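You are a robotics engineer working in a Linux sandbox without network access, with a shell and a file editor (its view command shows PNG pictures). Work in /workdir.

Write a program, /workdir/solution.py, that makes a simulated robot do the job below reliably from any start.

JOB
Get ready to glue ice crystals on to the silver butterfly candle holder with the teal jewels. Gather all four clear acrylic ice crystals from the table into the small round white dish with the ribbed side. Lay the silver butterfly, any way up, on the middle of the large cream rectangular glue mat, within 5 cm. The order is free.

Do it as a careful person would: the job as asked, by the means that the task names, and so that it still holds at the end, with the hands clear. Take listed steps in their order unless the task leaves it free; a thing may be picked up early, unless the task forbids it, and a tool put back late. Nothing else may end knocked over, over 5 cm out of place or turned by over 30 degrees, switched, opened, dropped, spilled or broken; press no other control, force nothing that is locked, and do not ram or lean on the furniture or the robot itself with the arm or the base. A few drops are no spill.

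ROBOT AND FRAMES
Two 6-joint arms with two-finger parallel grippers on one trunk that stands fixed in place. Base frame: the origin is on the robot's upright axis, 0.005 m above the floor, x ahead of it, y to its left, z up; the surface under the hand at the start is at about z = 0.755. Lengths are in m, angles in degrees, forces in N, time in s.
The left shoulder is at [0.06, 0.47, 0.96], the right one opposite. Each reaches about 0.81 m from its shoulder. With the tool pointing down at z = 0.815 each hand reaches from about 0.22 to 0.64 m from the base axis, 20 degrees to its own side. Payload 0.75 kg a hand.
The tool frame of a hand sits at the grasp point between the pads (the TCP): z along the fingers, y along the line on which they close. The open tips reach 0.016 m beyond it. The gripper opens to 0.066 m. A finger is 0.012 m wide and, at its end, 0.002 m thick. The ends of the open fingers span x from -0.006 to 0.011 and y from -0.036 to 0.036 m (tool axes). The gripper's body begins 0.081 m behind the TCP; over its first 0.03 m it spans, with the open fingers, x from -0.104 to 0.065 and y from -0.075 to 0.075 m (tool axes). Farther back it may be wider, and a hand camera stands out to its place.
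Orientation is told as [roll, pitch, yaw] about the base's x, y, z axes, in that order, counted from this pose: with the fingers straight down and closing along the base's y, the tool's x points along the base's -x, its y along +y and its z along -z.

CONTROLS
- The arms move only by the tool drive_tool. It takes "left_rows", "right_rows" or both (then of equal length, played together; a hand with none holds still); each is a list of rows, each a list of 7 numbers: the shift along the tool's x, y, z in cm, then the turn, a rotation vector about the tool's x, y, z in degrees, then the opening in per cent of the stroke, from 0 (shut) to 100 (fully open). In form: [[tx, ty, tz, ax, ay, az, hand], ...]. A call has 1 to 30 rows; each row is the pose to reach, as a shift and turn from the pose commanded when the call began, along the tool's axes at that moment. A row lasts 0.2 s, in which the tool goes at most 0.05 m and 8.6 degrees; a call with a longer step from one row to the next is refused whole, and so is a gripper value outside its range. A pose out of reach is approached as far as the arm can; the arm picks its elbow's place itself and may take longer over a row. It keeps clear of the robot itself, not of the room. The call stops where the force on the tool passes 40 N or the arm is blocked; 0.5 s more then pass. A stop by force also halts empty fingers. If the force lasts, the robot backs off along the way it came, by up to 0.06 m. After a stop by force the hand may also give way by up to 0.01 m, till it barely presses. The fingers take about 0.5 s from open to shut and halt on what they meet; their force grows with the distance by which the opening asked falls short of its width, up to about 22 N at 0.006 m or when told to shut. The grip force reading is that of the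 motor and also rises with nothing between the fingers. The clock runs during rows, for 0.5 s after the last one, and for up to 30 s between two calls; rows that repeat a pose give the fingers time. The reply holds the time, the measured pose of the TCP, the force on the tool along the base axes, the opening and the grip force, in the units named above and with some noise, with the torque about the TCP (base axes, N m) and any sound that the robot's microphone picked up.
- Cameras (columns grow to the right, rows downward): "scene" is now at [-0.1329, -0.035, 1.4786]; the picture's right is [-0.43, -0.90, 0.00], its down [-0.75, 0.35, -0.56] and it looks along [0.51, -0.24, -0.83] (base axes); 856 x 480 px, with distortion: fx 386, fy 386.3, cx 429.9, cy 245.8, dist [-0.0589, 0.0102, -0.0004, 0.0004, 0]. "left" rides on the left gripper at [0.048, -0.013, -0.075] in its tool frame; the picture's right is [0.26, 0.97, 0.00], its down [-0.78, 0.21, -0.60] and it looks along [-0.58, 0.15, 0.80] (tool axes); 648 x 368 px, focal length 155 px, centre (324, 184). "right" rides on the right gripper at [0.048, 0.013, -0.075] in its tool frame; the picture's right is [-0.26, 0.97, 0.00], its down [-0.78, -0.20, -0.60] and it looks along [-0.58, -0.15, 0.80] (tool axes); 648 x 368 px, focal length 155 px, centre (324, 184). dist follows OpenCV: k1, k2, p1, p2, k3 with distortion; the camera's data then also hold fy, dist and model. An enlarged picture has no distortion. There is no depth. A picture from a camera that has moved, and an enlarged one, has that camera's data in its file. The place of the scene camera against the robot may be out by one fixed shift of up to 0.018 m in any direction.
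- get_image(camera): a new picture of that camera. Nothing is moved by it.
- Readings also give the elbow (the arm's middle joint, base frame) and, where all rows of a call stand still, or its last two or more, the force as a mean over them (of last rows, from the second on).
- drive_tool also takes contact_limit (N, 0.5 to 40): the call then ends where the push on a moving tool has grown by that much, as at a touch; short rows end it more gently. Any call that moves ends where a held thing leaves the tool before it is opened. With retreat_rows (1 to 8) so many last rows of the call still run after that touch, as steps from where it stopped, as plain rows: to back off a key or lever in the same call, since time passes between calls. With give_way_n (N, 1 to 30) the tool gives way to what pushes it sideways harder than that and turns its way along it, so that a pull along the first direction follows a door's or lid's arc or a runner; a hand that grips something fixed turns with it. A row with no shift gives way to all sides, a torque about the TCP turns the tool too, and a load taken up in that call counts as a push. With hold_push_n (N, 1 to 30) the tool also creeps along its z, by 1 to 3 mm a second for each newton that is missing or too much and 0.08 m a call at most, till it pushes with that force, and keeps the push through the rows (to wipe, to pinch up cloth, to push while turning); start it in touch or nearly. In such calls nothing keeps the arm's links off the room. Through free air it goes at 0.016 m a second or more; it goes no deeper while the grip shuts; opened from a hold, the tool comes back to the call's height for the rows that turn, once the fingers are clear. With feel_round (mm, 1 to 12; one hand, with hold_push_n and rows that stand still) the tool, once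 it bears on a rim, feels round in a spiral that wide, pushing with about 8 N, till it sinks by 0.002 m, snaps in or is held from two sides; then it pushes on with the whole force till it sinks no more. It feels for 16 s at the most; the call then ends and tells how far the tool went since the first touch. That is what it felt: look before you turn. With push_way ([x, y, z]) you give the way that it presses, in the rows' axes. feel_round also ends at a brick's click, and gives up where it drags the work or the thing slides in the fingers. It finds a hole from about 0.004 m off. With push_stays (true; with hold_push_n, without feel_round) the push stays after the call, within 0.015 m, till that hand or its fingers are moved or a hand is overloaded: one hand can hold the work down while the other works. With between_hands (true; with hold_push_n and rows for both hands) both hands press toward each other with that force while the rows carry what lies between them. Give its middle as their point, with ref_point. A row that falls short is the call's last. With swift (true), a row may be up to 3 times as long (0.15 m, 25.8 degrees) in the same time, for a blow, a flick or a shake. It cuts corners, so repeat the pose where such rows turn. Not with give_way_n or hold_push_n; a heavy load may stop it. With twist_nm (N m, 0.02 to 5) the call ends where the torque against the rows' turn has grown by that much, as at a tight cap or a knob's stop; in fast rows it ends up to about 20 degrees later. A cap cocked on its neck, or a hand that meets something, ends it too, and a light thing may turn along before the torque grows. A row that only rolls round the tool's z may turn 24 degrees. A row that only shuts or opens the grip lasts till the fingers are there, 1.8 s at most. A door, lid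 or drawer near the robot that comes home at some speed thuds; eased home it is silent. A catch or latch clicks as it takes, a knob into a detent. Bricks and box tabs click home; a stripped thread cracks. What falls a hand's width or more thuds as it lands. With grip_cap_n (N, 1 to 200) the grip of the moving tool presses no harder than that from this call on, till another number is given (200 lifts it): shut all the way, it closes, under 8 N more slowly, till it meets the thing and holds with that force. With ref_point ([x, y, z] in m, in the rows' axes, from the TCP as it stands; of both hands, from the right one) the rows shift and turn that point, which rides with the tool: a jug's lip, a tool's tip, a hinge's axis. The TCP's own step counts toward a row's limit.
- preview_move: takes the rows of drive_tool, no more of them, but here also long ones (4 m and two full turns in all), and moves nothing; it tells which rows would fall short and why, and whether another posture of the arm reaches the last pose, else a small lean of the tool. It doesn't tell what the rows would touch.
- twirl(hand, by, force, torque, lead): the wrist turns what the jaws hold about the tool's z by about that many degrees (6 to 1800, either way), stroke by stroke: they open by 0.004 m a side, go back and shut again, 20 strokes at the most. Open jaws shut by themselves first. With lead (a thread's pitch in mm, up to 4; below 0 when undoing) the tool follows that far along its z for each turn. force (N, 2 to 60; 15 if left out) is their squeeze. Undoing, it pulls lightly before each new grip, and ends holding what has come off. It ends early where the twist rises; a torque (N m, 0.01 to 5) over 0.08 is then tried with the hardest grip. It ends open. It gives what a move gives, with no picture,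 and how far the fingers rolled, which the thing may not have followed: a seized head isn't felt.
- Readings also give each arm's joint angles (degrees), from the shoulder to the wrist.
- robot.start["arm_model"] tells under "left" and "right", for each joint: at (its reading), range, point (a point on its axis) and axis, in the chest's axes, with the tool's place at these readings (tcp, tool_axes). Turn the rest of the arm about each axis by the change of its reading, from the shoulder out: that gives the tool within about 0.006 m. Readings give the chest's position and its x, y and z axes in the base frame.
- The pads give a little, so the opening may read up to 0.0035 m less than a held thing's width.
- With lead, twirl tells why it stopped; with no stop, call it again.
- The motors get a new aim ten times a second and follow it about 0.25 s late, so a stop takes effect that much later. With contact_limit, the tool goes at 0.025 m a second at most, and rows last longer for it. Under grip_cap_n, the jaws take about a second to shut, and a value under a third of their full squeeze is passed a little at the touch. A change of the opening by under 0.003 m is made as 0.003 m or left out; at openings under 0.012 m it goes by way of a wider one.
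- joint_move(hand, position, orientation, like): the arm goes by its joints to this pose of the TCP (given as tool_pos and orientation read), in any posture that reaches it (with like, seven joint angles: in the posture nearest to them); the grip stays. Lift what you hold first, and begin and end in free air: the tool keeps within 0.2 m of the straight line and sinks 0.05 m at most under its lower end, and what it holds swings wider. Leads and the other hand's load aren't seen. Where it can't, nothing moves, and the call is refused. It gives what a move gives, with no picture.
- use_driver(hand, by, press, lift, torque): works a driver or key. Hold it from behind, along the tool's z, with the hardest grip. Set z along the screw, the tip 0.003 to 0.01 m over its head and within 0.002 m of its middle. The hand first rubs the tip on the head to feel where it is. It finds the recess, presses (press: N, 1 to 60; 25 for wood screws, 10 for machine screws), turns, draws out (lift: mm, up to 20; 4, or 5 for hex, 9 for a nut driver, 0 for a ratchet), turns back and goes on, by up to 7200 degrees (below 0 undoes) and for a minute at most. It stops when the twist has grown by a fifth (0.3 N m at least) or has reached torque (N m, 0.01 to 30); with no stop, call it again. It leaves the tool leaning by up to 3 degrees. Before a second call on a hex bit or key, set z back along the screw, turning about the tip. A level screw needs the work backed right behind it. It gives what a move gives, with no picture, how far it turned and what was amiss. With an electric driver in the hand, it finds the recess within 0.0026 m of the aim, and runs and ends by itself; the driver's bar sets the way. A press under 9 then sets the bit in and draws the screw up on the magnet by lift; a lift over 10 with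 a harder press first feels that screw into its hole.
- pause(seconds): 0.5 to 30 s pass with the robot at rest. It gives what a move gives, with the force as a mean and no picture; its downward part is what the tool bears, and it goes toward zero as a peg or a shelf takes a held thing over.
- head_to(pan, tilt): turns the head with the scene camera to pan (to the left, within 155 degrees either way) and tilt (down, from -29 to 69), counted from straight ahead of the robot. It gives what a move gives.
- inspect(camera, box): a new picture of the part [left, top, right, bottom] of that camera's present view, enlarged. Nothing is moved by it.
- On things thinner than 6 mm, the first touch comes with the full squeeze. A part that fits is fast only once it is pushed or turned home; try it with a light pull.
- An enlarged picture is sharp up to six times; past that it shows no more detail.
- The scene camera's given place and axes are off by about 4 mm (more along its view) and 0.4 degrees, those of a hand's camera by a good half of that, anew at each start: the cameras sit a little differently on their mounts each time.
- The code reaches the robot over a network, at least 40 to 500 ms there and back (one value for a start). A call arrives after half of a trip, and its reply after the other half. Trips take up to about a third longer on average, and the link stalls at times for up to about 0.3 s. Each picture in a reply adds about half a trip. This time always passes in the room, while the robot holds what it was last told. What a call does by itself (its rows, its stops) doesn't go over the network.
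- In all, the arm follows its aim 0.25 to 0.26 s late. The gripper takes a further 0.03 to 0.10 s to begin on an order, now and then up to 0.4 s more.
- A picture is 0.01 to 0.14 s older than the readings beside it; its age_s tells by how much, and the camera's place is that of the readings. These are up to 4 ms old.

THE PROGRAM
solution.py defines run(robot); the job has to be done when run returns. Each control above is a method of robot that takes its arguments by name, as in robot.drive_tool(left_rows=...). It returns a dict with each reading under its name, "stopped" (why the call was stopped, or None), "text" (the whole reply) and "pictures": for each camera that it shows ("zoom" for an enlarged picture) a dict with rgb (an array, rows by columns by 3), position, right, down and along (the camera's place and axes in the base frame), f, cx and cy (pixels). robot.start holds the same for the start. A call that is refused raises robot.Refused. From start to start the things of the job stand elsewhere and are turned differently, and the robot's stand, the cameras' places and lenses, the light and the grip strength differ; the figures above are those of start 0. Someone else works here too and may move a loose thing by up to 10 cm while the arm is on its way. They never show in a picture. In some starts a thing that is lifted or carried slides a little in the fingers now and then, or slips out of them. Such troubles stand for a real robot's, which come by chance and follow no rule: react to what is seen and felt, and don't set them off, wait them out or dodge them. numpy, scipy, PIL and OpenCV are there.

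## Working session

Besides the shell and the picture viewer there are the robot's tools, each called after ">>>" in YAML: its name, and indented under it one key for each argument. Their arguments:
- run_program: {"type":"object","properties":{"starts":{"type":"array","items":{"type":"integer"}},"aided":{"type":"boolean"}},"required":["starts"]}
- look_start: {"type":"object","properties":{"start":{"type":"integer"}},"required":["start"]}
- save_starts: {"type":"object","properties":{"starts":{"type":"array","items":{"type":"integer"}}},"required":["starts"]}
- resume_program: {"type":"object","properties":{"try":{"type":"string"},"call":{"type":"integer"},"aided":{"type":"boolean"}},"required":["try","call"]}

Start 0 reads:
time_s: 0.0
left_tool_pos: [0.3533, 0.0232, 0.9848]
left_orientation: [0.8, 0.5, 0.0]
left_ft_force: [0.7, -0.9, -0.1]
left_ft_torque: [0.01, 0.01, 0.02]
left_grip_width: 0.0659
left_grasp_force: 0.1
left_joint angles: [56.7, 40.4, 0.0, 43.0, 0.0, 97.6, 56.6]
left_elbow: [0.1919, 0.2698, 1.15]
right_tool_pos: [0.4312, -0.3815, 1.0525]
right_orientation: [-0.1, 0.6, 0.1]
right_ft_force: [1.0, -0.2, 0.1]
right_ft_torque: [-0.01, -0.01, -0.05]
right_grip_width: 0.0659
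right_grasp_force: 0.1
right_joint angles: [13.4, 4.7, 0.0, 85.7, 0.0, 90.3, 13.2]
right_elbow: [0.1421, -0.4511, 1.254]
chest position: [-0.0001, 0.0001, 0.96]
chest axes: [[1.0, -0.0002, 0.0], [0.0002, 1.0, 0.0], [0.0, 0.0, 1.0]]
head pan, tilt: [-25.3, 55.9]
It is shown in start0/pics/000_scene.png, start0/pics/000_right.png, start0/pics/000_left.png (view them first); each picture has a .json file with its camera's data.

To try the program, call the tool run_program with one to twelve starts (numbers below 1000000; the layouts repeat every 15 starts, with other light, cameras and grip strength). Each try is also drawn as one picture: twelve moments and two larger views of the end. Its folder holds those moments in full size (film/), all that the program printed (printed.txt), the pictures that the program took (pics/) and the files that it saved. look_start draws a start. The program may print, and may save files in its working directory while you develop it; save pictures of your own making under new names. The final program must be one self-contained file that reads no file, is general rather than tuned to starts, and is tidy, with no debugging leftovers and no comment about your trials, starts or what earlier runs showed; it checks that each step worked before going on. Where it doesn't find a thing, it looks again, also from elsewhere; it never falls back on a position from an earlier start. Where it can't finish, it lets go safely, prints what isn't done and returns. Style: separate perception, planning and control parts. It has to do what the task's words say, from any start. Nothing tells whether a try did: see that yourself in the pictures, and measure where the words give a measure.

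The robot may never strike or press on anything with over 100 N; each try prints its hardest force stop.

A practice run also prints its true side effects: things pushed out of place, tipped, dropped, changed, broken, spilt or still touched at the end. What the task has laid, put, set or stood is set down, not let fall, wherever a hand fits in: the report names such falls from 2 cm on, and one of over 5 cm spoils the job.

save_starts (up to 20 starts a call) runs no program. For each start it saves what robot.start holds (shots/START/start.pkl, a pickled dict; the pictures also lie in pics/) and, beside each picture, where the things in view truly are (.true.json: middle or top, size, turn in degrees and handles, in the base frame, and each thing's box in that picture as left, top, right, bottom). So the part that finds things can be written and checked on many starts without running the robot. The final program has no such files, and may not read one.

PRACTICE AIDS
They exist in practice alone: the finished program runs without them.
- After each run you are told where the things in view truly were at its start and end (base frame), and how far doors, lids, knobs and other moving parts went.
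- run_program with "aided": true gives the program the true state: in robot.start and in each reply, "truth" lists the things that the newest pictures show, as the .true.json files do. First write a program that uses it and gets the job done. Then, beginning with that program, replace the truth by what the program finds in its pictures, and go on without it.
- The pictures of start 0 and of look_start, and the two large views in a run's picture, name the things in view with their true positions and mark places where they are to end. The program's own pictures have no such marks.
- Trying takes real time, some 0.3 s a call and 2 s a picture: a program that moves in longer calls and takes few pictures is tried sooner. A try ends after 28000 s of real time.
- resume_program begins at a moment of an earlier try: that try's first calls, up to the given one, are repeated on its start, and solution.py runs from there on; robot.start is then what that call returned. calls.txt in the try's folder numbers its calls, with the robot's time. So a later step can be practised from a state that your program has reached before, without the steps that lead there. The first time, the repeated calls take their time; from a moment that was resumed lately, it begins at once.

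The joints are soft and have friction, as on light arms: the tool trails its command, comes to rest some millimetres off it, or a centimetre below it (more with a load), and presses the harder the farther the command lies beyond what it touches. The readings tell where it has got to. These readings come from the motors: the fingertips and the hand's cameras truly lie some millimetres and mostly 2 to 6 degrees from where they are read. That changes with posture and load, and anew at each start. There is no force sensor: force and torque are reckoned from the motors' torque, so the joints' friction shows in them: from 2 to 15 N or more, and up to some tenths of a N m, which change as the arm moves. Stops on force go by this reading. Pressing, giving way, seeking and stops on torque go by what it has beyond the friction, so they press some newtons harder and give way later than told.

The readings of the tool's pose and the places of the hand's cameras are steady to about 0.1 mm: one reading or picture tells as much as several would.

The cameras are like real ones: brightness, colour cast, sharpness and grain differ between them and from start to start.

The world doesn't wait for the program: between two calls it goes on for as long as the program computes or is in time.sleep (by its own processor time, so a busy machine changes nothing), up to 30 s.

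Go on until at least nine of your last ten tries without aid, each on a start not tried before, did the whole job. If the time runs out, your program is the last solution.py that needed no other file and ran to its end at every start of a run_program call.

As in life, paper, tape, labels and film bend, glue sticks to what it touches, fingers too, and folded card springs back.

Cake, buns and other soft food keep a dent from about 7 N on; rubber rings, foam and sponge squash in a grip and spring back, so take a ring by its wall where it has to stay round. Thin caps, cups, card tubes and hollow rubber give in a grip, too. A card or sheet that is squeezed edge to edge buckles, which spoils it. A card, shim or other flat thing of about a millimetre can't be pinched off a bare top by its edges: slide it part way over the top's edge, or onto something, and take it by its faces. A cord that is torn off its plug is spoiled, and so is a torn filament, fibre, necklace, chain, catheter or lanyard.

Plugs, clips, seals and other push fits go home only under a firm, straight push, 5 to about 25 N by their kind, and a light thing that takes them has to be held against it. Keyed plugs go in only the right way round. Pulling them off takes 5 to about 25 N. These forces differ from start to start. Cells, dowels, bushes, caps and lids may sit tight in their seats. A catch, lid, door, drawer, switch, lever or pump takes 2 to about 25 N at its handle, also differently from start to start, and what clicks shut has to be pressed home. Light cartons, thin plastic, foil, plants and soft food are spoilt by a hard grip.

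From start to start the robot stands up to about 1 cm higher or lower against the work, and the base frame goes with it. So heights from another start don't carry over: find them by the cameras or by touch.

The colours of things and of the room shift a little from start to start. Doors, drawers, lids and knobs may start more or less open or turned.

```bash
cd /workdir && ls -laR . | head -50 && cat start0/pics/*.json && nproc && free -g && python3 -c "import cv2, numpy, scipy; print(cv2.__version__, numpy.__version__, scipy.__version__)"; pip list 2>/dev/null
```

```text
.:
total 16
drwxr-xr-x  4 agent agent 4096 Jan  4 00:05 .
drwxr-xr-x 22 root  root  4096 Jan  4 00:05 ..
drwxr-xr-x  2 agent agent 4096 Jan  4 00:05 pics
drwxr-xr-x  3 agent agent 4096 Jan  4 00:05 start0

./pics:
total 8
drwxr-xr-x 2 agent agent 4096 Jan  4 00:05 .
drwxr-xr-x 4 agent agent 4096 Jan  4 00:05 ..

./start0:
total 12
drwxr-xr-x 3 agent agent 4096 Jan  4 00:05 .
drwxr-xr-x 4 agent agent 4096 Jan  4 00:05 ..
drwxr-xr-x 2 agent agent 4096 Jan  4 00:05 pics

./start0/pics:
total 1152
drwxr-xr-x 2 agent agent   4096 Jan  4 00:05 .
drwxr-xr-x 3 agent agent   4096 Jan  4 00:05 ..
-rw-r--r-- 1 agent agent    195 Jan  1  1970 000_left.json
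-rw-r--r-- 1 agent agent 256589 Jan  1  1970 000_left.png
-rw-r--r-- 1 agent agent    200 Jan  1  1970 000_right.json
-rw-r--r-- 1 agent agent 353332 Jan  1  1970 000_right.png
-rw-r--r-- 1 agent agent    278 Jan  1  1970 000_scene.json
-rw-r--r-- 1 agent agent 541020 Jan  1  1970 000_scene.png
{"position": [0.306, 0.0095, 1.0591], "right": [-0.2555, 0.9667, 0.0146], "down": [0.7805, 0.1974, 0.5931], "along": [0.5705, 0.163, -0.805], "f": 155.3, "cx": 324.0, "cy": 184.0, "age_s": 0.114}{"position": [0.3851, -0.3688, 1.1279], "right": [0.2537, 0.9673, -0.0051], "down": [0.7822, -0.2021, 0.5893], "along": [0.569, -0.1535, -0.8079], "f": 155.3, "cx": 324.0, "cy": 184.0, "age_s": 0.126}{"position": [-0.1329, -0.035, 1.4786], "right": [-0.4269, -0.9043, 0.0], "down": [-0.749, 0.3536, -0.5604], "along": [0.5068, -0.2392, -0.8282], "f": 386.0, "cx": 429.9, "cy": 245.8, "fy": 386.3, "dist": [-0.0589, 0.0102, -0.0004, 0.0004, 0], "model": "radial", "age_s": 0.113}2
               total        used        free      shared  buff/cache   available
Mem:               3           0           3           0           0           3
Swap:              0           0           0
4.12.0 2.3.5 1.16.1
```

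View /workdir/start0/pics/000_scene.png

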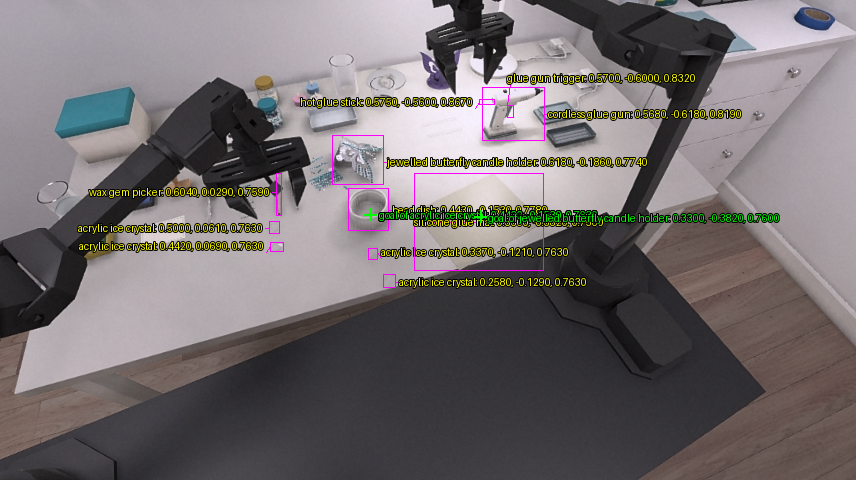

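View /workdir/start0/pics/000_right.png

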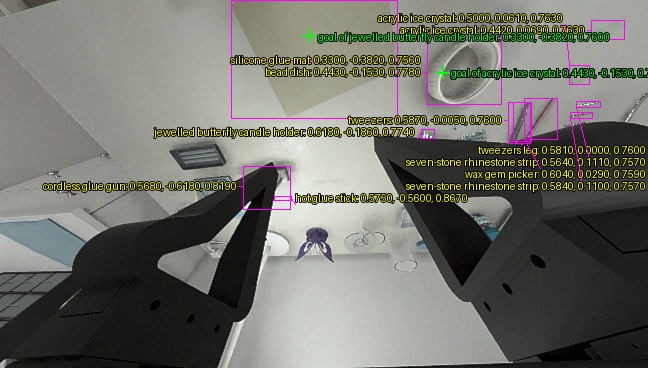

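View /workdir/start0/pics/000_left.png

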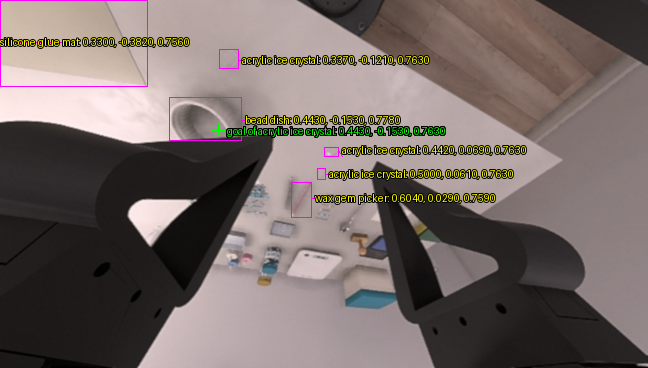

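>>> save_starts:
  starts: [0,1,2,3,4,5,6,7,8,9,10,11,12,13,14]

```text
shots/0: start.pkl, pics/000_scene.true.json, pics/000_right.true.json, pics/000_left.true.json
shots/1: start.pkl, pics/000_scene.true.json, pics/000_right.true.json, pics/000_left.true.json
shots/2: start.pkl, pics/000_scene.true.json, pics/000_right.true.json, pics/000_left.true.json
shots/3: start.pkl, pics/000_scene.true.json, pics/000_right.true.json, pics/000_left.true.json
shots/4: start.pkl, pics/000_scene.true.json, pics/000_right.true.json, pics/000_left.true.json
shots/5: start.pkl, pics/000_scene.true.json, pics/000_right.true.json, pics/000_left.true.json
shots/6: start.pkl, pics/000_scene.true.json, pics/000_right.true.json, pics/000_left.true.json
shots/7: start.pkl, pics/000_scene.true.json, pics/000_right.true.json, pics/000_left.true.json
shots/8: start.pkl, pics/000_scene.true.json, pics/000_right.true.json, pics/000_left.true.json
shots/9: start.pkl, pics/000_scene.true.json, pics/000_right.true.json, pics/000_left.true.json
shots/10: start.pkl, pics/000_scene.true.json, pics/000_right.true.json, pics/000_left.true.json
shots/11: start.pkl, pics/000_scene.true.json, pics/000_right.true.json, pics/000_left.true.json
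shots/12: start.pkl, pics/000_scene.true.json, pics/000_right.true.json, pics/000_left.true.json
shots/13: start.pkl, pics/000_scene.true.json, pics/000_right.true.json, pics/000_left.true.json
shots/14: start.pkl, pics/000_scene.true.json, pics/000_right.true.json, pics/000_left.true.json
```

```bash
cd /workdir && ls shots/0/pics && cat shots/0/pics/000_scene.true.json && python3 -c "
import pickle
d=pickle.load(open('shots/0/start.pkl','rb'))
for k,v in d.items():
    if k=='pictures':
        for c,p in v.items(): print(c,{a:(b if a!='rgb' else b.shape) for a,b in p.items()})
    else: print(k,':',v)
"; python3 --version; python3 -c "
import pkgutil
print([m.name for m in pkgutil.iter_modules() if 'site-packages' in str(m.module_finder) or 'dist-packages' in str(m.module_finder)])"; which gcc g++ cc; lscpu | head -30
```

```text
000_left.json
000_left.png
000_left.true.json
000_right.json
000_right.png
000_right.true.json
000_scene.json
000_scene.png
000_scene.true.json
{"time_s": 0.0, "things": [{"name": "acrylic ice crystal", "centre": [0.442, 0.069, 0.763], "size": [0.027, 0.02, 0.014], "yaw": 81.0, "tilt": 0, "foot_top_z": [0.755, 0.77], "box": [270, 242, 283, 251]}, {"name": "bead dish", "top": [0.443, -0.153, 0.763], "size": [0.058, 0.058], "yaw": -157.0}, {"name": "acrylic ice crystal", "centre": [0.5, 0.061, 0.763], "size": [0.027, 0.021, 0.014], "yaw": -176.0, "tilt": 0, "foot_top_z": [0.755, 0.77], "box": [269, 221, 279, 233]}, {"name": "acrylic ice crystal", "centre": [0.337, -0.121, 0.763], "size": [0.024, 0.022, 0.014], "yaw": 134.0, "tilt": 0, "foot_top_z": [0.755, 0.77], "box": [368, 248, 377, 259]}, {"name": "acrylic ice crystal", "centre": [0.258, -0.129, 0.763], "size": [0.026, 0.02, 0.014], "yaw": -57.0, "tilt": 0, "foot_top_z": [0.755, 0.77], "box":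 [383, 274, 395, 287]}, {"name": "jewelled butterfly candle holder", "centre": [0.618, -0.186, 0.774], "size": [0.129, 0.085, 0.108], "yaw": 147.0, "tilt": 113, "foot_top_z": [0.714, 0.834], "box": [332, 135, 383, 184]}, {"name": "silicone glue mat", "centre": [0.33, -0.382, 0.756], "size": [0.24, 0.19, 0.001], "yaw": -83.0, "tilt": 0, "foot_top_z": [0.755, 0.757], "box": [414, 173, 543, 270]}, {"name": "bead dish", "centre": [0.443, -0.153, 0.778], "size": [0.09, 0.088, 0.046], "yaw": -157.0, "tilt": 0, "foot_top_z": [0.755, 0.801], "box": [348, 188, 388, 230]}, {"name": "hot glue stick", "centre": [0.575, -0.56, 0.867], "size": [0.1, 0.007, 0.007], "yaw": -97.0, "tilt": 0, "foot_top_z": [0.863, 0.87], "box": [479, 99, 494, 104]}, {"name": "tweezers leg", "centre": [0.581, 0.0, 0.76], "moves": "turns", "axis": [0.0, 0.0, -1.0], "pivot": [0.53, -0.002, 0.755], "now": -0.0, "shut_open": [0.0, 4.0]}, {"name": "tweezers", "centre": [0.587, -0.005, 0.76], "size": [0.115, 0.005, 0.009], "yaw": 0.0, "tilt": 0, "foot_top_z": [0.755, 0.764]}, {"name": "seven-stone rhinestone strip", "centre": [0.564, 0.111, 0.757], "size": [0.037, 0.005, 0.002], "yaw": -93.0, "tilt": 0, "foot_top_z": [0.756, 0.758]}, {"name": "wax gem picker", "centre": [0.604, 0.029, 0.759], "size": [0.14, 0.008, 0.007], "yaw": -11.0, "tilt": 0, "foot_top_z": [0.755, 0.762], "box": [276, 173, 281, 215]}, {"name": "seven-stone rhinestone strip", "centre": [0.584, 0.11, 0.757], "size": [0.037, 0.005, 0.002], "yaw": -93.0, "tilt": 0, "foot_top_z": [0.756, 0.758]}, {"name": "glue gun trigger", "centre": [0.57, -0.6, 0.832], "handles": [[0.57, -0.604, 0.823]], "moves": "slides", "axis": [0.12, 0.99, 0.0], "now": -0.0, "shut_open": [0.0, 0.008], "box": [507, 105, 513, 117]}, {"name": "cordless glue gun", "centre": [0.568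, -0.618, 0.819], "size": [0.152, 0.046, 0.128], "yaw": -97.0, "tilt": 0, "foot_top_z": [0.755, 0.883], "box": [482, 87, 544, 140]}]}stopped : None
text : time_s: 0.0
left_tool_pos: [0.3533, 0.0232, 0.9848]
left_orientation: [0.8, 0.5, 0.0]
left_ft_force: [0.7, -0.9, -0.1]
left_ft_torque: [0.01, 0.01, 0.02]
left_grip_width: 0.0659
left_grasp_force: 0.1
left_joint angles: [56.7, 40.4, 0.0, 43.0, 0.0, 97.6, 56.6]
left_elbow: [0.1919, 0.2698, 1.15]
right_tool_pos: [0.4312, -0.3815, 1.0525]
right_orientation: [-0.1, 0.6, 0.1]
right_ft_force: [1.0, -0.2, 0.1]
right_ft_torque: [-0.01, -0.01, -0.05]
right_grip_width: 0.0659
right_grasp_force: 0.1
right_joint angles: [13.4, 4.7, 0.0, 85.7, 0.0, 90.3, 13.2]
right_elbow: [0.1421, -0.4511, 1.254]
chest position: [-0.0001, 0.0001, 0.96]
chest axes: [[1.0, -0.0002, 0.0], [0.0002, 1.0, 0.0], [0.0, 0.0, 1.0]]
head pan, tilt: [-25.3, 55.9]
time_s : 0.0
left_tool_pos : [0.3533, 0.0232, 0.9848]
left_orientation : [0.8, 0.5, 0.0]
left_ft_force : [0.7, -0.9, -0.1]
left_ft_torque : [0.01, 0.01, 0.02]
left_grip_width : 0.0659
left_grasp_force : 0.1
left_joint angles : [56.7, 40.4, 0.0, 43.0, 0.0, 97.6, 56.6]
left_elbow : [0.1919, 0.2698, 1.15]
right_tool_pos : [0.4312, -0.3815, 1.0525]
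right_orientation : [-0.1, 0.6, 0.1]
right_ft_force : [1.0, -0.2, 0.1]
right_ft_torque : [-0.01, -0.01, -0.05]
right_grip_width : 0.0659
right_grasp_force : 0.1
right_joint angles : [13.4, 4.7, 0.0, 85.7, 0.0, 90.3, 13.2]
right_elbow : [0.1421, -0.4511, 1.254]
chest position : [-0.0001, 0.0001, 0.96]
chest axes : [[1.0, -0.0002, 0.0], [0.0002, 1.0, 0.0], [0.0, 0.0, 1.0]]
head pan, tilt : [-25.3, 55.9]
scene {'position': array([-0.1329, -0.035 ,  1.4786]), 'right': array([-0.4269, -0.9043,  0.    ]), 'down': array([-0.749 ,  0.3536, -0.5604]), 'along': array([ 0.5068, -0.2392, -0.8282]), 'f': 386.0, 'cx': 429.9, 'cy': 245.8, 'fy': 386.3, 'dist': array([-0.0589,  0.0102, -0.0004,  0.0004,  0.    ]), 'model': 'radial', 'age_s': 0.113, 'rgb': (480, 856, 3)}
right {'position': array([ 0.3851, -0.3688,  1.1279]), 'right': array([ 0.2537,  0.9673, -0.0051]), 'down': array([ 0.7822, -0.2021,  0.5893]), 'along': array([ 0.569 , -0.1535, -0.8079]), 'f': 155.3, 'cx': 324.0, 'cy': 184.0, 'age_s': 0.126, 'rgb': (368, 648, 3)}
left {'position': array([0.306 , 0.0095, 1.0591]), 'right': array([-0.2555,  0.9667,  0.0146]), 'down': array([0.7805, 0.1974, 0.5931]), 'along': array([ 0.5705,  0.163 , -0.805 ]), 'f': 155.3, 'cx': 324.0, 'cy': 184.0, 'age_s': 0.114, 'rgb': (368, 648, 3)}
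arm_model : {'left': {'at': [56.71, 40.39, 0.0, 42.97, 0.02, 97.6, 56.64], 'range': [[-175.0, 175.0], [-104.0, 70.0], [0.0, 0.0], [2.0, 178.0], [-175.0, 175.0], [-105.0, 126.0], [-175.0, 175.0]], 'point': [[0.06, 0.47, -0.0481], [0.06, 0.47, 0.0], [0.06, 0.47, 0.0], [0.1916, 0.2696, 0.1899], [0.3006, 0.1036, 0.2131], [0.3552, 0.0205, 0.2246], [0.3542, 0.022, 0.1199]], 'axis': [[0.0, 0.0, -1.0], [0.8359, 0.5489, 0.0], [0.0, 0.0, 0.0], [0.8359, 0.5489, 0.0], [-0.5452, 0.8303, -0.1157], [0.8359, 0.5489, -0.0004], [0.0095, -0.0136, 0.9999]], 'slides': [False, False, False, False, False, False, False], 'tcp': [0.3533, 0.0232, 0.0249], 'tool_axes': [[-1.0, 0.0003, 0.0087], [0.0005, 0.9999, 0.0136], [-0.0087, 0.0136, -0.9999]]}, 'right': {'at': [13.42, 4.7, 0.0, 85.68, 0.02, 90.28, 13.22], 'range': [[-175.0, 175.0], [-104.0, 70.0], [0.0, 0.0], [2.0, 178.0], [-175.0, 175.0], [-105.0, 126.0], [-175.0, 175.0]], 'point': [[0.06, -0.47, -0.048], [0.06, -0.47, 0.0], [0.06, -0.47, 0.0], [0.1416, -0.4505, 0.2941], [0.3362, -0.4041, 0.2928], [0.4334, -0.3809, 0.2921], [0.4323, -0.3812, 0.1874]], 'axis': [[0.0, 0.0, 1.0], [-0.232, 0.9727, 0.0], [0.0, 0.0, 0.0], [-0.232, 0.9727, 0.0], [0.9727, 0.232, -0.0066], [-0.232, 0.9727, 0.0003], [-0.0112, -0.0024, -0.9999]], 'slides': [False, False, False, False, False, False, False], 'tcp': [0.4313, -0.3814, 0.0924], 'tool_axes': [[-0.9999, -0.0026, 0.0105], [-0.0026, 1.0, -0.0023], [-0.0105, -0.0024, -0.9999]]}}
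Python 3.13.15
['OpenGL', 'PIL', 'absl', 'etils', 'fsspec', 'glfw', 'importlib_resources', 'mujoco', 'numpy', 'scipy', 'typing_extensions', 'zipp']which: no gcc in (/usr/local/sbin:/usr/local/bin:/usr/sbin:/usr/bin:/sbin:/bin)
which: no g++ in (/usr/local/sbin:/usr/local/bin:/usr/sbin:/usr/bin:/sbin:/bin)
which: no cc in (/usr/local/sbin:/usr/local/bin:/usr/sbin:/usr/bin:/sbin:/bin)
bash: lscpu: command not found
```

View /workdir/shots/0/pics/000_scene.png

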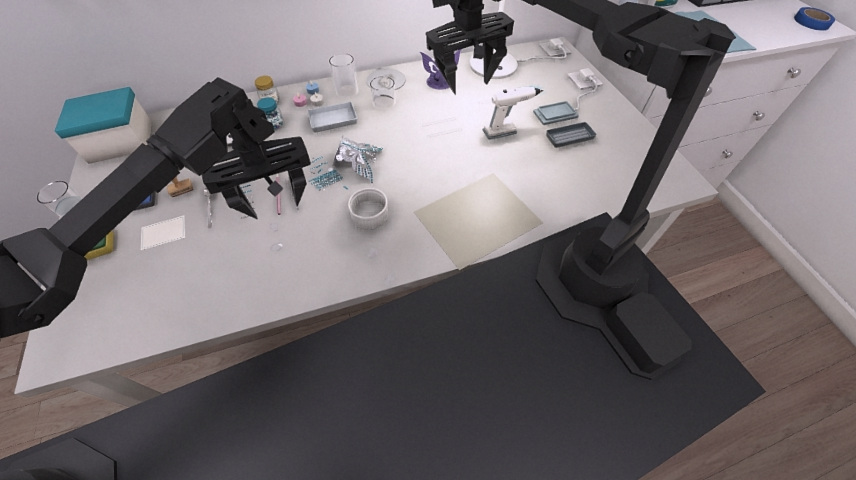

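```bash
cd /workdir && mkdir -p dev tmp && cat > dev/ov.py <<'E'
import pickle,json,numpy as np,cv2
ims=[]
for s in range(15):
    d=pickle.load(open(f'shots/{s}/start.pkl','rb'))
    print('==',s,d['left_tool_pos'],d['left_orientation'],d['right_tool_pos'],d['right_orientation'],d['head pan, tilt'],d['pictures']['scene']['position'],d['pictures']['scene']['f'],d['pictures']['left']['f'])
    seen={}
    for c in ['scene','left','right']:
        for t in json.load(open(f'shots/{s}/pics/000_{c}.true.json'))['things']:
            if 'centre' in t: seen[(t['name'],tuple(t['centre']))]=t
    for k,t in sorted(seen.items()):
        if 'size' in t and 'glue stick' not in k[0]: print('   ',t['name'][:22].ljust(22),t['centre'],t['size'],t['yaw'],t['tilt'],t['foot_top_z'])
    im=d['pictures']['scene']['rgb'][:,:,::-1].copy()
    cv2.putText(im,str(s),(10,460),0,1,(0,255,255),2)
    ims.append(im)
ims.append(ims[0]*0)
for k in range(4):
    a=ims[4*k:4*k+4]
    cv2.imwrite(f'tmp/ov{k}.png',np.vstack([np.hstack(a[:2]),np.hstack(a[2:])]))
E
python3 dev/ov.py
```

```text
== 0 [0.3533, 0.0232, 0.9848] [0.8, 0.5, 0.0] [0.4312, -0.3815, 1.0525] [-0.1, 0.6, 0.1] [-25.3, 55.9] [-0.1329 -0.035   1.4786] 386.0 155.3
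    acrylic ice crystal    [0.258, -0.129, 0.763] [0.026, 0.02, 0.014] -57.0 0 [0.755, 0.77]
    acrylic ice crystal    [0.337, -0.121, 0.763] [0.024, 0.022, 0.014] 134.0 0 [0.755, 0.77]
    acrylic ice crystal    [0.442, 0.069, 0.763] [0.027, 0.02, 0.014] 81.0 0 [0.755, 0.77]
    acrylic ice crystal    [0.5, 0.061, 0.763] [0.027, 0.021, 0.014] -176.0 0 [0.755, 0.77]
    bead dish              [0.443, -0.153, 0.778] [0.09, 0.088, 0.046] -157.0 0 [0.755, 0.801]
    cordless glue gun      [0.568, -0.618, 0.819] [0.152, 0.046, 0.128] -97.0 0 [0.755, 0.883]
    jewelled butterfly can [0.618, -0.186, 0.774] [0.129, 0.085, 0.108] 147.0 113 [0.714, 0.834]
    seven-stone rhinestone [0.564, 0.111, 0.757] [0.037, 0.005, 0.002] -93.0 0 [0.756, 0.758]
    seven-stone rhinestone [0.584, 0.11, 0.757] [0.037, 0.005, 0.002] -93.0 0 [0.756, 0.758]
    silicone glue mat      [0.33, -0.382, 0.756] [0.24, 0.19, 0.001] -83.0 0 [0.755, 0.757]
    tweezers               [0.587, -0.005, 0.76] [0.115, 0.005, 0.009] 0.0 0 [0.755, 0.764]
    wax gem picker         [0.604, 0.029, 0.759] [0.14, 0.008, 0.007] -11.0 0 [0.755, 0.762]
== 1 [0.3768, 0.4188, 1.1067] [0.0, 0.7, -0.1] [0.3536, -0.0089, 0.9835] [-0.8, 0.5, 0.1] [10.8, 53.4] [-0.1234  0.016   1.4822] 384.3 155.3
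    acrylic ice crystal    [0.276, 0.225, 0.761] [0.024, 0.022, 0.014] -35.0 0 [0.754, 0.768]
    acrylic ice crystal    [0.279, 0.138, 0.761] [0.026, 0.02, 0.014] -152.0 0 [0.754, 0.768]
    acrylic ice crystal    [0.331, 0.376, 0.761] [0.027, 0.021, 0.014] -34.0 0 [0.754, 0.768]
    acrylic ice crystal    [0.421, 0.298, 0.761] [0.027, 0.02, 0.014] 3.0 0 [0.754, 0.768]
    bead dish              [0.417, 0.167, 0.777] [0.09, 0.088, 0.046] -88.0 0 [0.754, 0.8]
    cordless glue gun      [0.6, -0.303, 0.818] [0.152, 0.046, 0.128] -92.0 0 [0.754, 0.882]
    jewelled butterfly can [0.612, 0.132, 0.772] [0.129, 0.085, 0.108] 152.0 113 [0.712, 0.832]
    seven-stone rhinestone [0.531, 0.423, 0.755] [0.037, 0.005, 0.002] -88.0 0 [0.754, 0.756]
    seven-stone rhinestone [0.551, 0.423, 0.755] [0.037, 0.005, 0.002] -88.0 0 [0.754, 0.756]
    silicone glue mat      [0.341, -0.084, 0.754] [0.24, 0.19, 0.001] 109.0 0 [0.754, 0.755]
    spare rhinestone sheet [0.581, 0.425, 0.754] [0.075, 0.14, 0.0] -88.0 0 [0.754, 0.754]
    wax gem picker         [0.579, 0.345, 0.757] [0.14, 0.008, 0.007] -6.0 0 [0.754, 0.761]
== 2 [0.296, 0.3512, 1.07] [0.3, 0.4, -0.1] [0.3957, -0.4709, 1.0361] [-0.1, 0.5, 0.0] [43.5, 41.0] [-0.1353  0.068   1.5021] 390.2 155.3
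    acrylic ice crystal    [0.273, 0.77, 0.771] [0.027, 0.021, 0.014] -118.0 0 [0.764, 0.778]
    acrylic ice crystal    [0.309, 0.682, 0.771] [0.027, 0.02, 0.014] -170.0 0 [0.764, 0.778]
    acrylic ice crystal    [0.327, 0.563, 0.771] [0.026, 0.02, 0.014] 32.0 0 [0.764, 0.778]
    acrylic ice crystal    [0.405, 0.526, 0.771] [0.024, 0.022, 0.014] -143.0 0 [0.764, 0.778]
    bead dish              [0.516, 0.589, 0.787] [0.09, 0.088, 0.046] -48.0 0 [0.764, 0.81]
    jewelled butterfly can [0.631, 0.721, 0.782] [0.129, 0.085, 0.108] -160.0 113 [0.723, 0.842]
    silicone glue mat      [0.616, 0.36, 0.765] [0.24, 0.19, 0.001] 116.0 0 [0.764, 0.765]
== 3 [0.2893, -0.0067, 0.9806] [0.9, 0.4, -0.1] [0.3729, -0.3627, 1.0438] [-0.1, 0.5, 0.1] [-43.2, 54.6] [-0.1461 -0.0571  1.4803] 322.5 155.3
    acrylic ice crystal    [0.227, -0.052, 0.758] [0.024, 0.022, 0.014] 99.0 0 [0.751, 0.766]
    acrylic ice crystal    [0.317, -0.052, 0.758] [0.027, 0.02, 0.014] -38.0 0 [0.751, 0.766]
    acrylic ice crystal    [0.327, -0.15, 0.758] [0.026, 0.02, 0.014] 63.0 0 [0.751, 0.766]
    acrylic ice crystal    [0.435, 0.08, 0.758] [0.027, 0.021, 0.014] 20.0 0 [0.751, 0.766]
    bead dish              [0.425, -0.136, 0.774] [0.09, 0.088, 0.046] 171.0 0 [0.751, 0.797]
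    jewelled butterfly can [0.599, -0.205, 0.77] [0.129, 0.085, 0.108] 157.0 113 [0.71, 0.829]
    seven-stone rhinestone [0.494, 0.079, 0.752] [0.037, 0.005, 0.002] -83.0 0 [0.752, 0.753]
    seven-stone rhinestone [0.514, 0.081, 0.752] [0.037, 0.005, 0.002] -83.0 0 [0.752, 0.753]
    seven-stone rhinestone [0.534, 0.084, 0.752] [0.037, 0.005, 0.002] -83.0 0 [0.752, 0.753]
    seven-stone rhinestone [0.553, 0.086, 0.752] [0.037, 0.005, 0.002] -83.0 0 [0.752, 0.753]
    silicone glue mat      [0.427, -0.5, 0.752] [0.24, 0.19, 0.001] 77.0 0 [0.751, 0.752]
    spare rhinestone sheet [0.544, 0.085, 0.751] [0.075, 0.14, 0.0] -83.0 0 [0.751, 0.751]
    tweezers               [0.537, -0.031, 0.756] [0.115, 0.005, 0.009] 10.0 0 [0.751, 0.76]
    wax gem picker         [0.548, 0.005, 0.755] [0.14, 0.008, 0.007] -1.0 0 [0.751, 0.758]
== 4 [0.3746, 0.1867, 0.9964] [0.5, 0.5, -0.1] [0.322, -0.1483, 1.0199] [-0.6, 0.4, 0.0] [5.2, 49.0] [-0.1168  0.0082  1.4889] 340.9 155.3
    acrylic ice crystal    [0.317, 0.257, 0.772] [0.026, 0.02, 0.014] 124.0 0 [0.765, 0.779]
    acrylic ice crystal    [0.383, 0.202, 0.772] [0.027, 0.02, 0.014] -16.0 0 [0.765, 0.779]
    acrylic ice crystal    [0.42, 0.353, 0.772] [0.024, 0.022, 0.014] 23.0 0 [0.765, 0.779]
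    acrylic ice crystal    [0.48, 0.416, 0.772] [0.027, 0.021, 0.014] 173.0 0 [0.765, 0.779]
    bead dish              [0.478, 0.151, 0.788] [0.09, 0.088, 0.046] 100.0 0 [0.765, 0.811]
    jewelled butterfly can [0.642, 0.154, 0.783] [0.129, 0.085, 0.108] 159.0 113 [0.723, 0.843]
    large rhinestone sheet [0.619, 0.249, 0.765] [0.083, 0.174, 0.0] -68.0 0 [0.765, 0.765]
    seven-stone rhinestone [0.528, 0.434, 0.766] [0.037, 0.005, 0.002] -81.0 0 [0.765, 0.767]
    seven-stone rhinestone [0.548, 0.437, 0.766] [0.037, 0.005, 0.002] -81.0 0 [0.765, 0.767]
    silicone glue mat      [0.44, -0.108, 0.765] [0.24, 0.19, 0.001] -164.0 0 [0.765, 0.766]
    spare rhinestone sheet [0.577, 0.442, 0.765] [0.075, 0.14, 0.0] -81.0 0 [0.765, 0.765]
    tweezers               [0.575, 0.325, 0.769] [0.115, 0.005, 0.009] 12.0 0 [0.765, 0.774]
    wax gem picker         [0.584, 0.362, 0.768] [0.14, 0.008, 0.007] 1.0 0 [0.765, 0.772]
== 5 [0.3871, 0.4097, 1.0914] [0.2, 0.6, -0.1] [0.289, 0.0195, 0.9847] [-0.7, 0.3, 0.1] [-8.8, 43.9] [-0.1121 -0.0147  1.4973] 325.4 155.3
    acrylic ice crystal    [0.293, 0.173, 0.762] [0.026, 0.02, 0.014] -165.0 0 [0.755, 0.769]
    acrylic ice crystal    [0.31, 0.301, 0.762] [0.024, 0.022, 0.014] 57.0 0 [0.755, 0.769]
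    acrylic ice crystal    [0.317, 0.435, 0.762] [0.027, 0.021, 0.014] 120.0 0 [0.755, 0.769]
    acrylic ice crystal    [0.432, 0.295, 0.762] [0.027, 0.02, 0.014] 84.0 0 [0.755, 0.769]
    bead dish              [0.476, 0.17, 0.778] [0.09, 0.088, 0.046] 0.0 0 [0.755, 0.801]
    jewelled butterfly can [0.632, 0.217, 0.773] [0.129, 0.085, 0.108] 161.0 113 [0.713, 0.833]
    large rhinestone sheet [0.607, 0.312, 0.755] [0.083, 0.174, 0.0] -66.0 0 [0.755, 0.755]
    silicone glue mat      [0.412, -0.103, 0.755] [0.24, 0.19, 0.001] -20.0 0 [0.755, 0.756]
    spare rhinestone sheet [0.559, 0.502, 0.755] [0.075, 0.14, 0.0] -79.0 0 [0.755, 0.755]
    teaspoon               [0.558, 0.588, 0.762] [0.14, 0.029, 0.014] 5.0 0 [0.755, 0.769]
    tweezers               [0.56, 0.386, 0.759] [0.115, 0.005, 0.009] 14.0 0 [0.755, 0.764]
    wax gem picker         [0.568, 0.423, 0.758] [0.14, 0.008, 0.007] 3.0 0 [0.755, 0.762]
== 6 [0.3473, 0.0708, 0.9948] [0.7, 0.4, -0.1] [0.3535, -0.2238, 1.0583] [-0.5, 0.6, 0.0] [-5.5, 41.6] [-0.1091 -0.0093  1.5012] 396.7 155.3
    acrylic ice crystal    [0.335, 0.073, 0.772] [0.026, 0.02, 0.014] 138.0 0 [0.764, 0.779]
    acrylic ice crystal    [0.376, 0.384, 0.772] [0.027, 0.021, 0.014] -20.0 0 [0.764, 0.779]
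    acrylic ice crystal    [0.421, 0.252, 0.772] [0.027, 0.02, 0.014] 50.0 0 [0.764, 0.779]
    acrylic ice crystal    [0.471, 0.277, 0.772] [0.024, 0.022, 0.014] 76.0 0 [0.764, 0.779]
    bead dish              [0.457, 0.094, 0.787] [0.09, 0.088, 0.046] -75.0 0 [0.764, 0.81]
    cordless glue gun      [0.698, -0.326, 0.828] [0.152, 0.046, 0.128] -85.0 0 [0.764, 0.892]
    jewelled butterfly can [0.66, 0.108, 0.783] [0.129, 0.085, 0.108] 159.0 113 [0.723, 0.843]
    large rhinestone sheet [0.637, 0.203, 0.765] [0.083, 0.174, 0.0] -68.0 0 [0.764, 0.765]
    seven-stone rhinestone [0.546, 0.387, 0.766] [0.037, 0.005, 0.002] -81.0 0 [0.765, 0.767]
    silicone glue mat      [0.495, -0.199, 0.765] [0.24, 0.19, 0.001] 109.0 0 [0.764, 0.766]
    tweezers               [0.593, 0.279, 0.769] [0.115, 0.005, 0.009] 12.0 0 [0.764, 0.773]
    wax gem picker         [0.602, 0.315, 0.768] [0.14, 0.008, 0.007] 1.0 0 [0.764, 0.771]
== 7 [0.3651, 0.3993, 1.0626] [0.2, 0.6, -0.1] [0.3521, -0.0326, 0.9804] [-0.9, 0.6, 0.0] [-5.4, 42.2] [-0.1097 -0.0092  1.5001] 333.0 155.3
    acrylic ice crystal    [0.243, 0.09, 0.759] [0.026, 0.02, 0.014] -107.0 0 [0.751, 0.766]
    acrylic ice crystal    [0.32, 0.147, 0.759] [0.027, 0.02, 0.014] 179.0 0 [0.751, 0.766]
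    acrylic ice crystal    [0.349, 0.359, 0.759] [0.024, 0.022, 0.014] -35.0 0 [0.751, 0.766]
    acrylic ice crystal    [0.355, 0.306, 0.759] [0.027, 0.021, 0.014] -90.0 0 [0.751, 0.766]
    bead dish              [0.384, 0.068, 0.774] [0.09, 0.088, 0.046] -155.0 0 [0.751, 0.797]
    cordless glue gun      [0.617, -0.32, 0.815] [0.152, 0.046, 0.128] -88.0 0 [0.751, 0.879]
    gift card              [0.51, 0.599, 0.752] [0.1, 0.07, 0.0] -85.0 0 [0.751, 0.752]
    jewelled butterfly can [0.601, 0.115, 0.77] [0.129, 0.085, 0.108] 156.0 113 [0.71, 0.83]
    silicone glue mat      [0.39, -0.203, 0.752] [0.24, 0.19, 0.001] -83.0 0 [0.751, 0.753]
    spare rhinestone sheet [0.552, 0.406, 0.752] [0.075, 0.14, 0.0] -84.0 0 [0.751, 0.752]
    teaspoon               [0.559, 0.491, 0.758] [0.14, 0.029, 0.014] 0.0 0 [0.751, 0.766]
    tweezers               [0.543, 0.29, 0.756] [0.115, 0.005, 0.009] 9.0 0 [0.751, 0.76]
    wax gem picker         [0.555, 0.326, 0.755] [0.14, 0.008, 0.007] -2.0 0 [0.751, 0.758]
== 8 [0.3306, 0.1269, 1.0225] [0.7, 0.6, 0.0] [0.3306, -0.1254, 1.037] [-0.7, 0.6, 0.1] [21.4, 53.8] [-0.1281  0.0309  1.4817] 403.7 155.3
    acrylic ice crystal    [0.405, 0.255, 0.772] [0.026, 0.02, 0.014] 119.0 0 [0.764, 0.779]
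    acrylic ice crystal    [0.447, 0.351, 0.772] [0.024, 0.022, 0.014] 87.0 0 [0.764, 0.779]
    acrylic ice crystal    [0.491, 0.394, 0.772] [0.027, 0.02, 0.014] -35.0 0 [0.764, 0.779]
    acrylic ice crystal    [0.579, 0.436, 0.772] [0.027, 0.021, 0.014] 179.0 0 [0.764, 0.779]
    bead dish              [0.462, 0.109, 0.787] [0.09, 0.088, 0.046] 111.0 0 [0.764, 0.81]
    cordless glue gun      [0.657, -0.248, 0.828] [0.152, 0.046, 0.128] -95.0 0 [0.764, 0.892]
    jewelled butterfly can [0.694, 0.185, 0.783] [0.129, 0.085, 0.108] 149.0 113 [0.723, 0.843]
    silicone glue mat      [0.432, -0.097, 0.765] [0.24, 0.19, 0.001] 152.0 0 [0.764, 0.766]
== 9 [0.3795, 0.2702, 1.0741] [0.4, 0.5, 0.1] [0.2765, -0.0866, 1.056] [-0.8, 0.4, 0.1] [0.6, 58.4] [-1.2840e-01  8.0000e-04  1.4751e+00] 374.0 155.3
    acrylic ice crystal    [0.291, -0.019, 0.775] [0.026, 0.02, 0.014] 94.0 0 [0.768, 0.783]
    acrylic ice crystal    [0.3, 0.131, 0.775] [0.024, 0.022, 0.014] -66.0 0 [0.768, 0.783]
    acrylic ice crystal    [0.343, 0.214, 0.775] [0.027, 0.021, 0.014] -89.0 0 [0.768, 0.783]
    acrylic ice crystal    [0.411, 0.235, 0.775] [0.027, 0.02, 0.014] 103.0 0 [0.768, 0.783]
    bead dish              [0.39, 0.042, 0.791] [0.09, 0.088, 0.046] -84.0 0 [0.768, 0.814]
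    jewelled butterfly can [0.63, 0.061, 0.787] [0.129, 0.085, 0.108] 150.0 113 [0.727, 0.846]
    large rhinestone sheet [0.624, 0.159, 0.768] [0.083, 0.174, 0.0] -77.0 0 [0.768, 0.768]
    silicone glue mat      [0.401, -0.19, 0.769] [0.24, 0.19, 0.001] -90.0 0 [0.768, 0.769]
    spare rhinestone sheet [0.613, 0.355, 0.768] [0.075, 0.14, 0.0] -90.0 0 [0.768, 0.768]
    teaspoon               [0.629, 0.439, 0.775] [0.14, 0.029, 0.014] -6.0 0 [0.768, 0.782]
    tweezers               [0.592, 0.241, 0.773] [0.115, 0.005, 0.009] 3.0 0 [0.768, 0.777]
    wax gem picker         [0.607, 0.276, 0.772] [0.14, 0.008, 0.007] -8.0 0 [0.768, 0.775]
== 10 [0.3323, 0.124, 0.9904] [0.5, 0.3, 0.0] [0.3367, -0.1088, 1.0288] [-0.5, 0.4, -0.1] [7.0, 56.3] [-0.1262  0.01    1.478 ] 407.2 155.3
    acrylic ice crystal    [0.349, 0.325, 0.766] [0.027, 0.021, 0.014] 129.0 0 [0.759, 0.773]
    acrylic ice crystal    [0.403, 0.013, 0.766] [0.026, 0.02, 0.014] 104.0 0 [0.759, 0.773]
    acrylic ice crystal    [0.445, 0.31, 0.766] [0.027, 0.02, 0.014] -6.0 0 [0.759, 0.773]
    acrylic ice crystal    [0.494, 0.292, 0.766] [0.024, 0.022, 0.014] 8.0 0 [0.759, 0.773]
    bead dish              [0.506, 0.196, 0.782] [0.09, 0.088, 0.046] -10.0 0 [0.759, 0.805]
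    cordless glue gun      [0.693, -0.286, 0.823] [0.152, 0.046, 0.128] -88.0 0 [0.759, 0.886]
    jewelled butterfly can [0.68, 0.149, 0.777] [0.129, 0.085, 0.108] 156.0 113 [0.717, 0.837]
    large rhinestone sheet [0.663, 0.245, 0.759] [0.083, 0.174, 0.0] -71.0 0 [0.759, 0.759]
    silicone glue mat      [0.441, -0.156, 0.759] [0.24, 0.19, 0.001] -127.0 0 [0.759, 0.76]
    tweezers               [0.623, 0.324, 0.763] [0.115, 0.005, 0.009] 9.0 0 [0.759, 0.768]
    wax gem picker         [0.635, 0.36, 0.762] [0.14, 0.008, 0.007] -2.0 0 [0.759, 0.766]
== 11 [0.2874, -0.0402, 0.9769] [1.9, 0.9, -0.1] [0.2631, -0.4099, 1.0917] [-0.3, 0.4, 0.1] [-53.7, 33.6] [-0.1449 -0.0845  1.5153] 366.8 155.3
    acrylic ice crystal    [0.46, -0.538, 0.768] [0.026, 0.02, 0.014] 131.0 0 [0.761, 0.775]
    acrylic ice crystal    [0.547, -0.397, 0.768] [0.024, 0.022, 0.014] -117.0 0 [0.761, 0.775]
    acrylic ice crystal    [0.667, -0.469, 0.768] [0.027, 0.021, 0.014] 145.0 0 [0.761, 0.775]
    acrylic ice crystal    [0.745, -0.498, 0.768] [0.027, 0.02, 0.014] -178.0 0 [0.761, 0.775]
    jewelled butterfly can [0.744, -0.716, 0.779] [0.129, 0.085, 0.108] 114.0 113 [0.72, 0.839]
    silicone glue mat      [0.426, -0.788, 0.762] [0.24, 0.19, 0.001] 172.0 0 [0.761, 0.762]
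== 12 [0.3701, 0.1946, 0.9958] [0.5, 0.6, 0.0] [0.3297, -0.1312, 0.9957] [-0.6, 0.4, 0.0] [10.6, 53.1] [-0.1228  0.0157  1.4826] 404.5 155.3
    acrylic ice crystal    [0.319, 0.334, 0.772] [0.026, 0.02, 0.014] -176.0 0 [0.764, 0.779]
    acrylic ice crystal    [0.436, 0.439, 0.772] [0.027, 0.021, 0.014] -51.0 0 [0.764, 0.779]
    acrylic ice crystal    [0.453, 0.23, 0.772] [0.024, 0.022, 0.014] 29.0 0 [0.764, 0.779]
    acrylic ice crystal    [0.501, 0.374, 0.772] [0.027, 0.02, 0.014] 170.0 0 [0.764, 0.779]
    bead dish              [0.454, 0.126, 0.787] [0.09, 0.088, 0.046] 165.0 0 [0.764, 0.81]
    cordless glue gun      [0.612, -0.25, 0.828] [0.152, 0.046, 0.128] -94.0 0 [0.764, 0.892]
    jewelled butterfly can [0.638, 0.184, 0.783] [0.129, 0.085, 0.108] 150.0 113 [0.723, 0.843]
    large rhinestone sheet [0.63, 0.282, 0.764] [0.083, 0.174, 0.0] -76.0 0 [0.764, 0.765]
    silicone glue mat      [0.381, -0.107, 0.765] [0.24, 0.19, 0.001] 36.0 0 [0.764, 0.766]
    tweezers               [0.597, 0.363, 0.769] [0.115, 0.005, 0.009] 3.0 0 [0.764, 0.773]
    wax gem picker         [0.612, 0.398, 0.768] [0.14, 0.008, 0.007] -8.0 0 [0.764, 0.771]
== 13 [0.3691, 0.4132, 1.1187] [0.2, 0.6, 0.0] [0.2891, 0.0163, 0.9852] [-0.9, 0.4, 0.1] [9.0, 59.9] [-0.1315  0.012   1.473 ] 387.2 155.3
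    acrylic ice crystal    [0.305, 0.244, 0.763] [0.027, 0.021, 0.014] 19.0 0 [0.756, 0.771]
    acrylic ice crystal    [0.309, 0.148, 0.763] [0.026, 0.02, 0.014] 124.0 0 [0.756, 0.771]
    acrylic ice crystal    [0.361, 0.337, 0.763] [0.024, 0.022, 0.014] -114.0 0 [0.756, 0.77]
    acrylic ice crystal    [0.368, 0.28, 0.763] [0.027, 0.02, 0.014] 123.0 0 [0.756, 0.77]
    bead dish              [0.387, 0.143, 0.779] [0.09, 0.088, 0.046] -85.0 0 [0.756, 0.802]
    gift card              [0.501, 0.636, 0.756] [0.1, 0.07, 0.0] -84.0 0 [0.756, 0.756]
    jewelled butterfly can [0.602, 0.153, 0.774] [0.129, 0.085, 0.108] 157.0 113 [0.715, 0.834]
    large rhinestone sheet [0.583, 0.25, 0.756] [0.083, 0.174, 0.0] -69.0 0 [0.756, 0.756]
    silicone glue mat      [0.374, -0.144, 0.757] [0.24, 0.19, 0.001] 45.0 0 [0.756, 0.757]
    spare rhinestone sheet [0.547, 0.443, 0.756] [0.075, 0.14, 0.0] -83.0 0 [0.756, 0.756]
    teaspoon               [0.552, 0.528, 0.763] [0.14, 0.029, 0.014] 1.0 0 [0.756, 0.77]
    tweezers               [0.541, 0.327, 0.761] [0.115, 0.005, 0.009] 10.0 0 [0.756, 0.765]
    wax gem picker         [0.551, 0.363, 0.759] [0.14, 0.008, 0.007] -1.0 0 [0.756, 0.763]
== 14 [0.3722, 0.19, 1.0222] [0.5, 0.7, 0.0] [0.3269, -0.1365, 1.0444] [-0.7, 0.6, 0.1] [16.6, 46.6] [-0.1177  0.0266  1.4927] 397.0 155.3
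    acrylic ice crystal    [0.418, 0.128, 0.772] [0.026, 0.02, 0.014] -80.0 0 [0.764, 0.779]
    acrylic ice crystal    [0.426, 0.285, 0.772] [0.024, 0.022, 0.014] -171.0 0 [0.764, 0.779]
    acrylic ice crystal    [0.435, 0.375, 0.772] [0.027, 0.021, 0.014] 159.0 0 [0.764, 0.779]
    acrylic ice crystal    [0.524, 0.274, 0.772] [0.027, 0.02, 0.014] -88.0 0 [0.764, 0.779]
    bead dish              [0.492, 0.17, 0.787] [0.09, 0.088, 0.046] -90.0 0 [0.764, 0.81]
    jewelled butterfly can [0.685, 0.122, 0.783] [0.129, 0.085, 0.108] 160.0 113 [0.723, 0.843]
    large rhinestone sheet [0.661, 0.217, 0.765] [0.083, 0.174, 0.0] -66.0 0 [0.764, 0.765]
    silicone glue mat      [0.448, -0.112, 0.765] [0.24, 0.19, 0.001] 62.0 0 [0.764, 0.766]
    spare rhinestone sheet [0.614, 0.408, 0.765] [0.075, 0.14, 0.0] -80.0 0 [0.764, 0.765]
    tweezers               [0.614, 0.292, 0.769] [0.115, 0.005, 0.009] 13.0 0 [0.765, 0.774]
    wax gem picker         [0.623, 0.329, 0.768] [0.14, 0.008, 0.007] 2.0 0 [0.764, 0.771]
```

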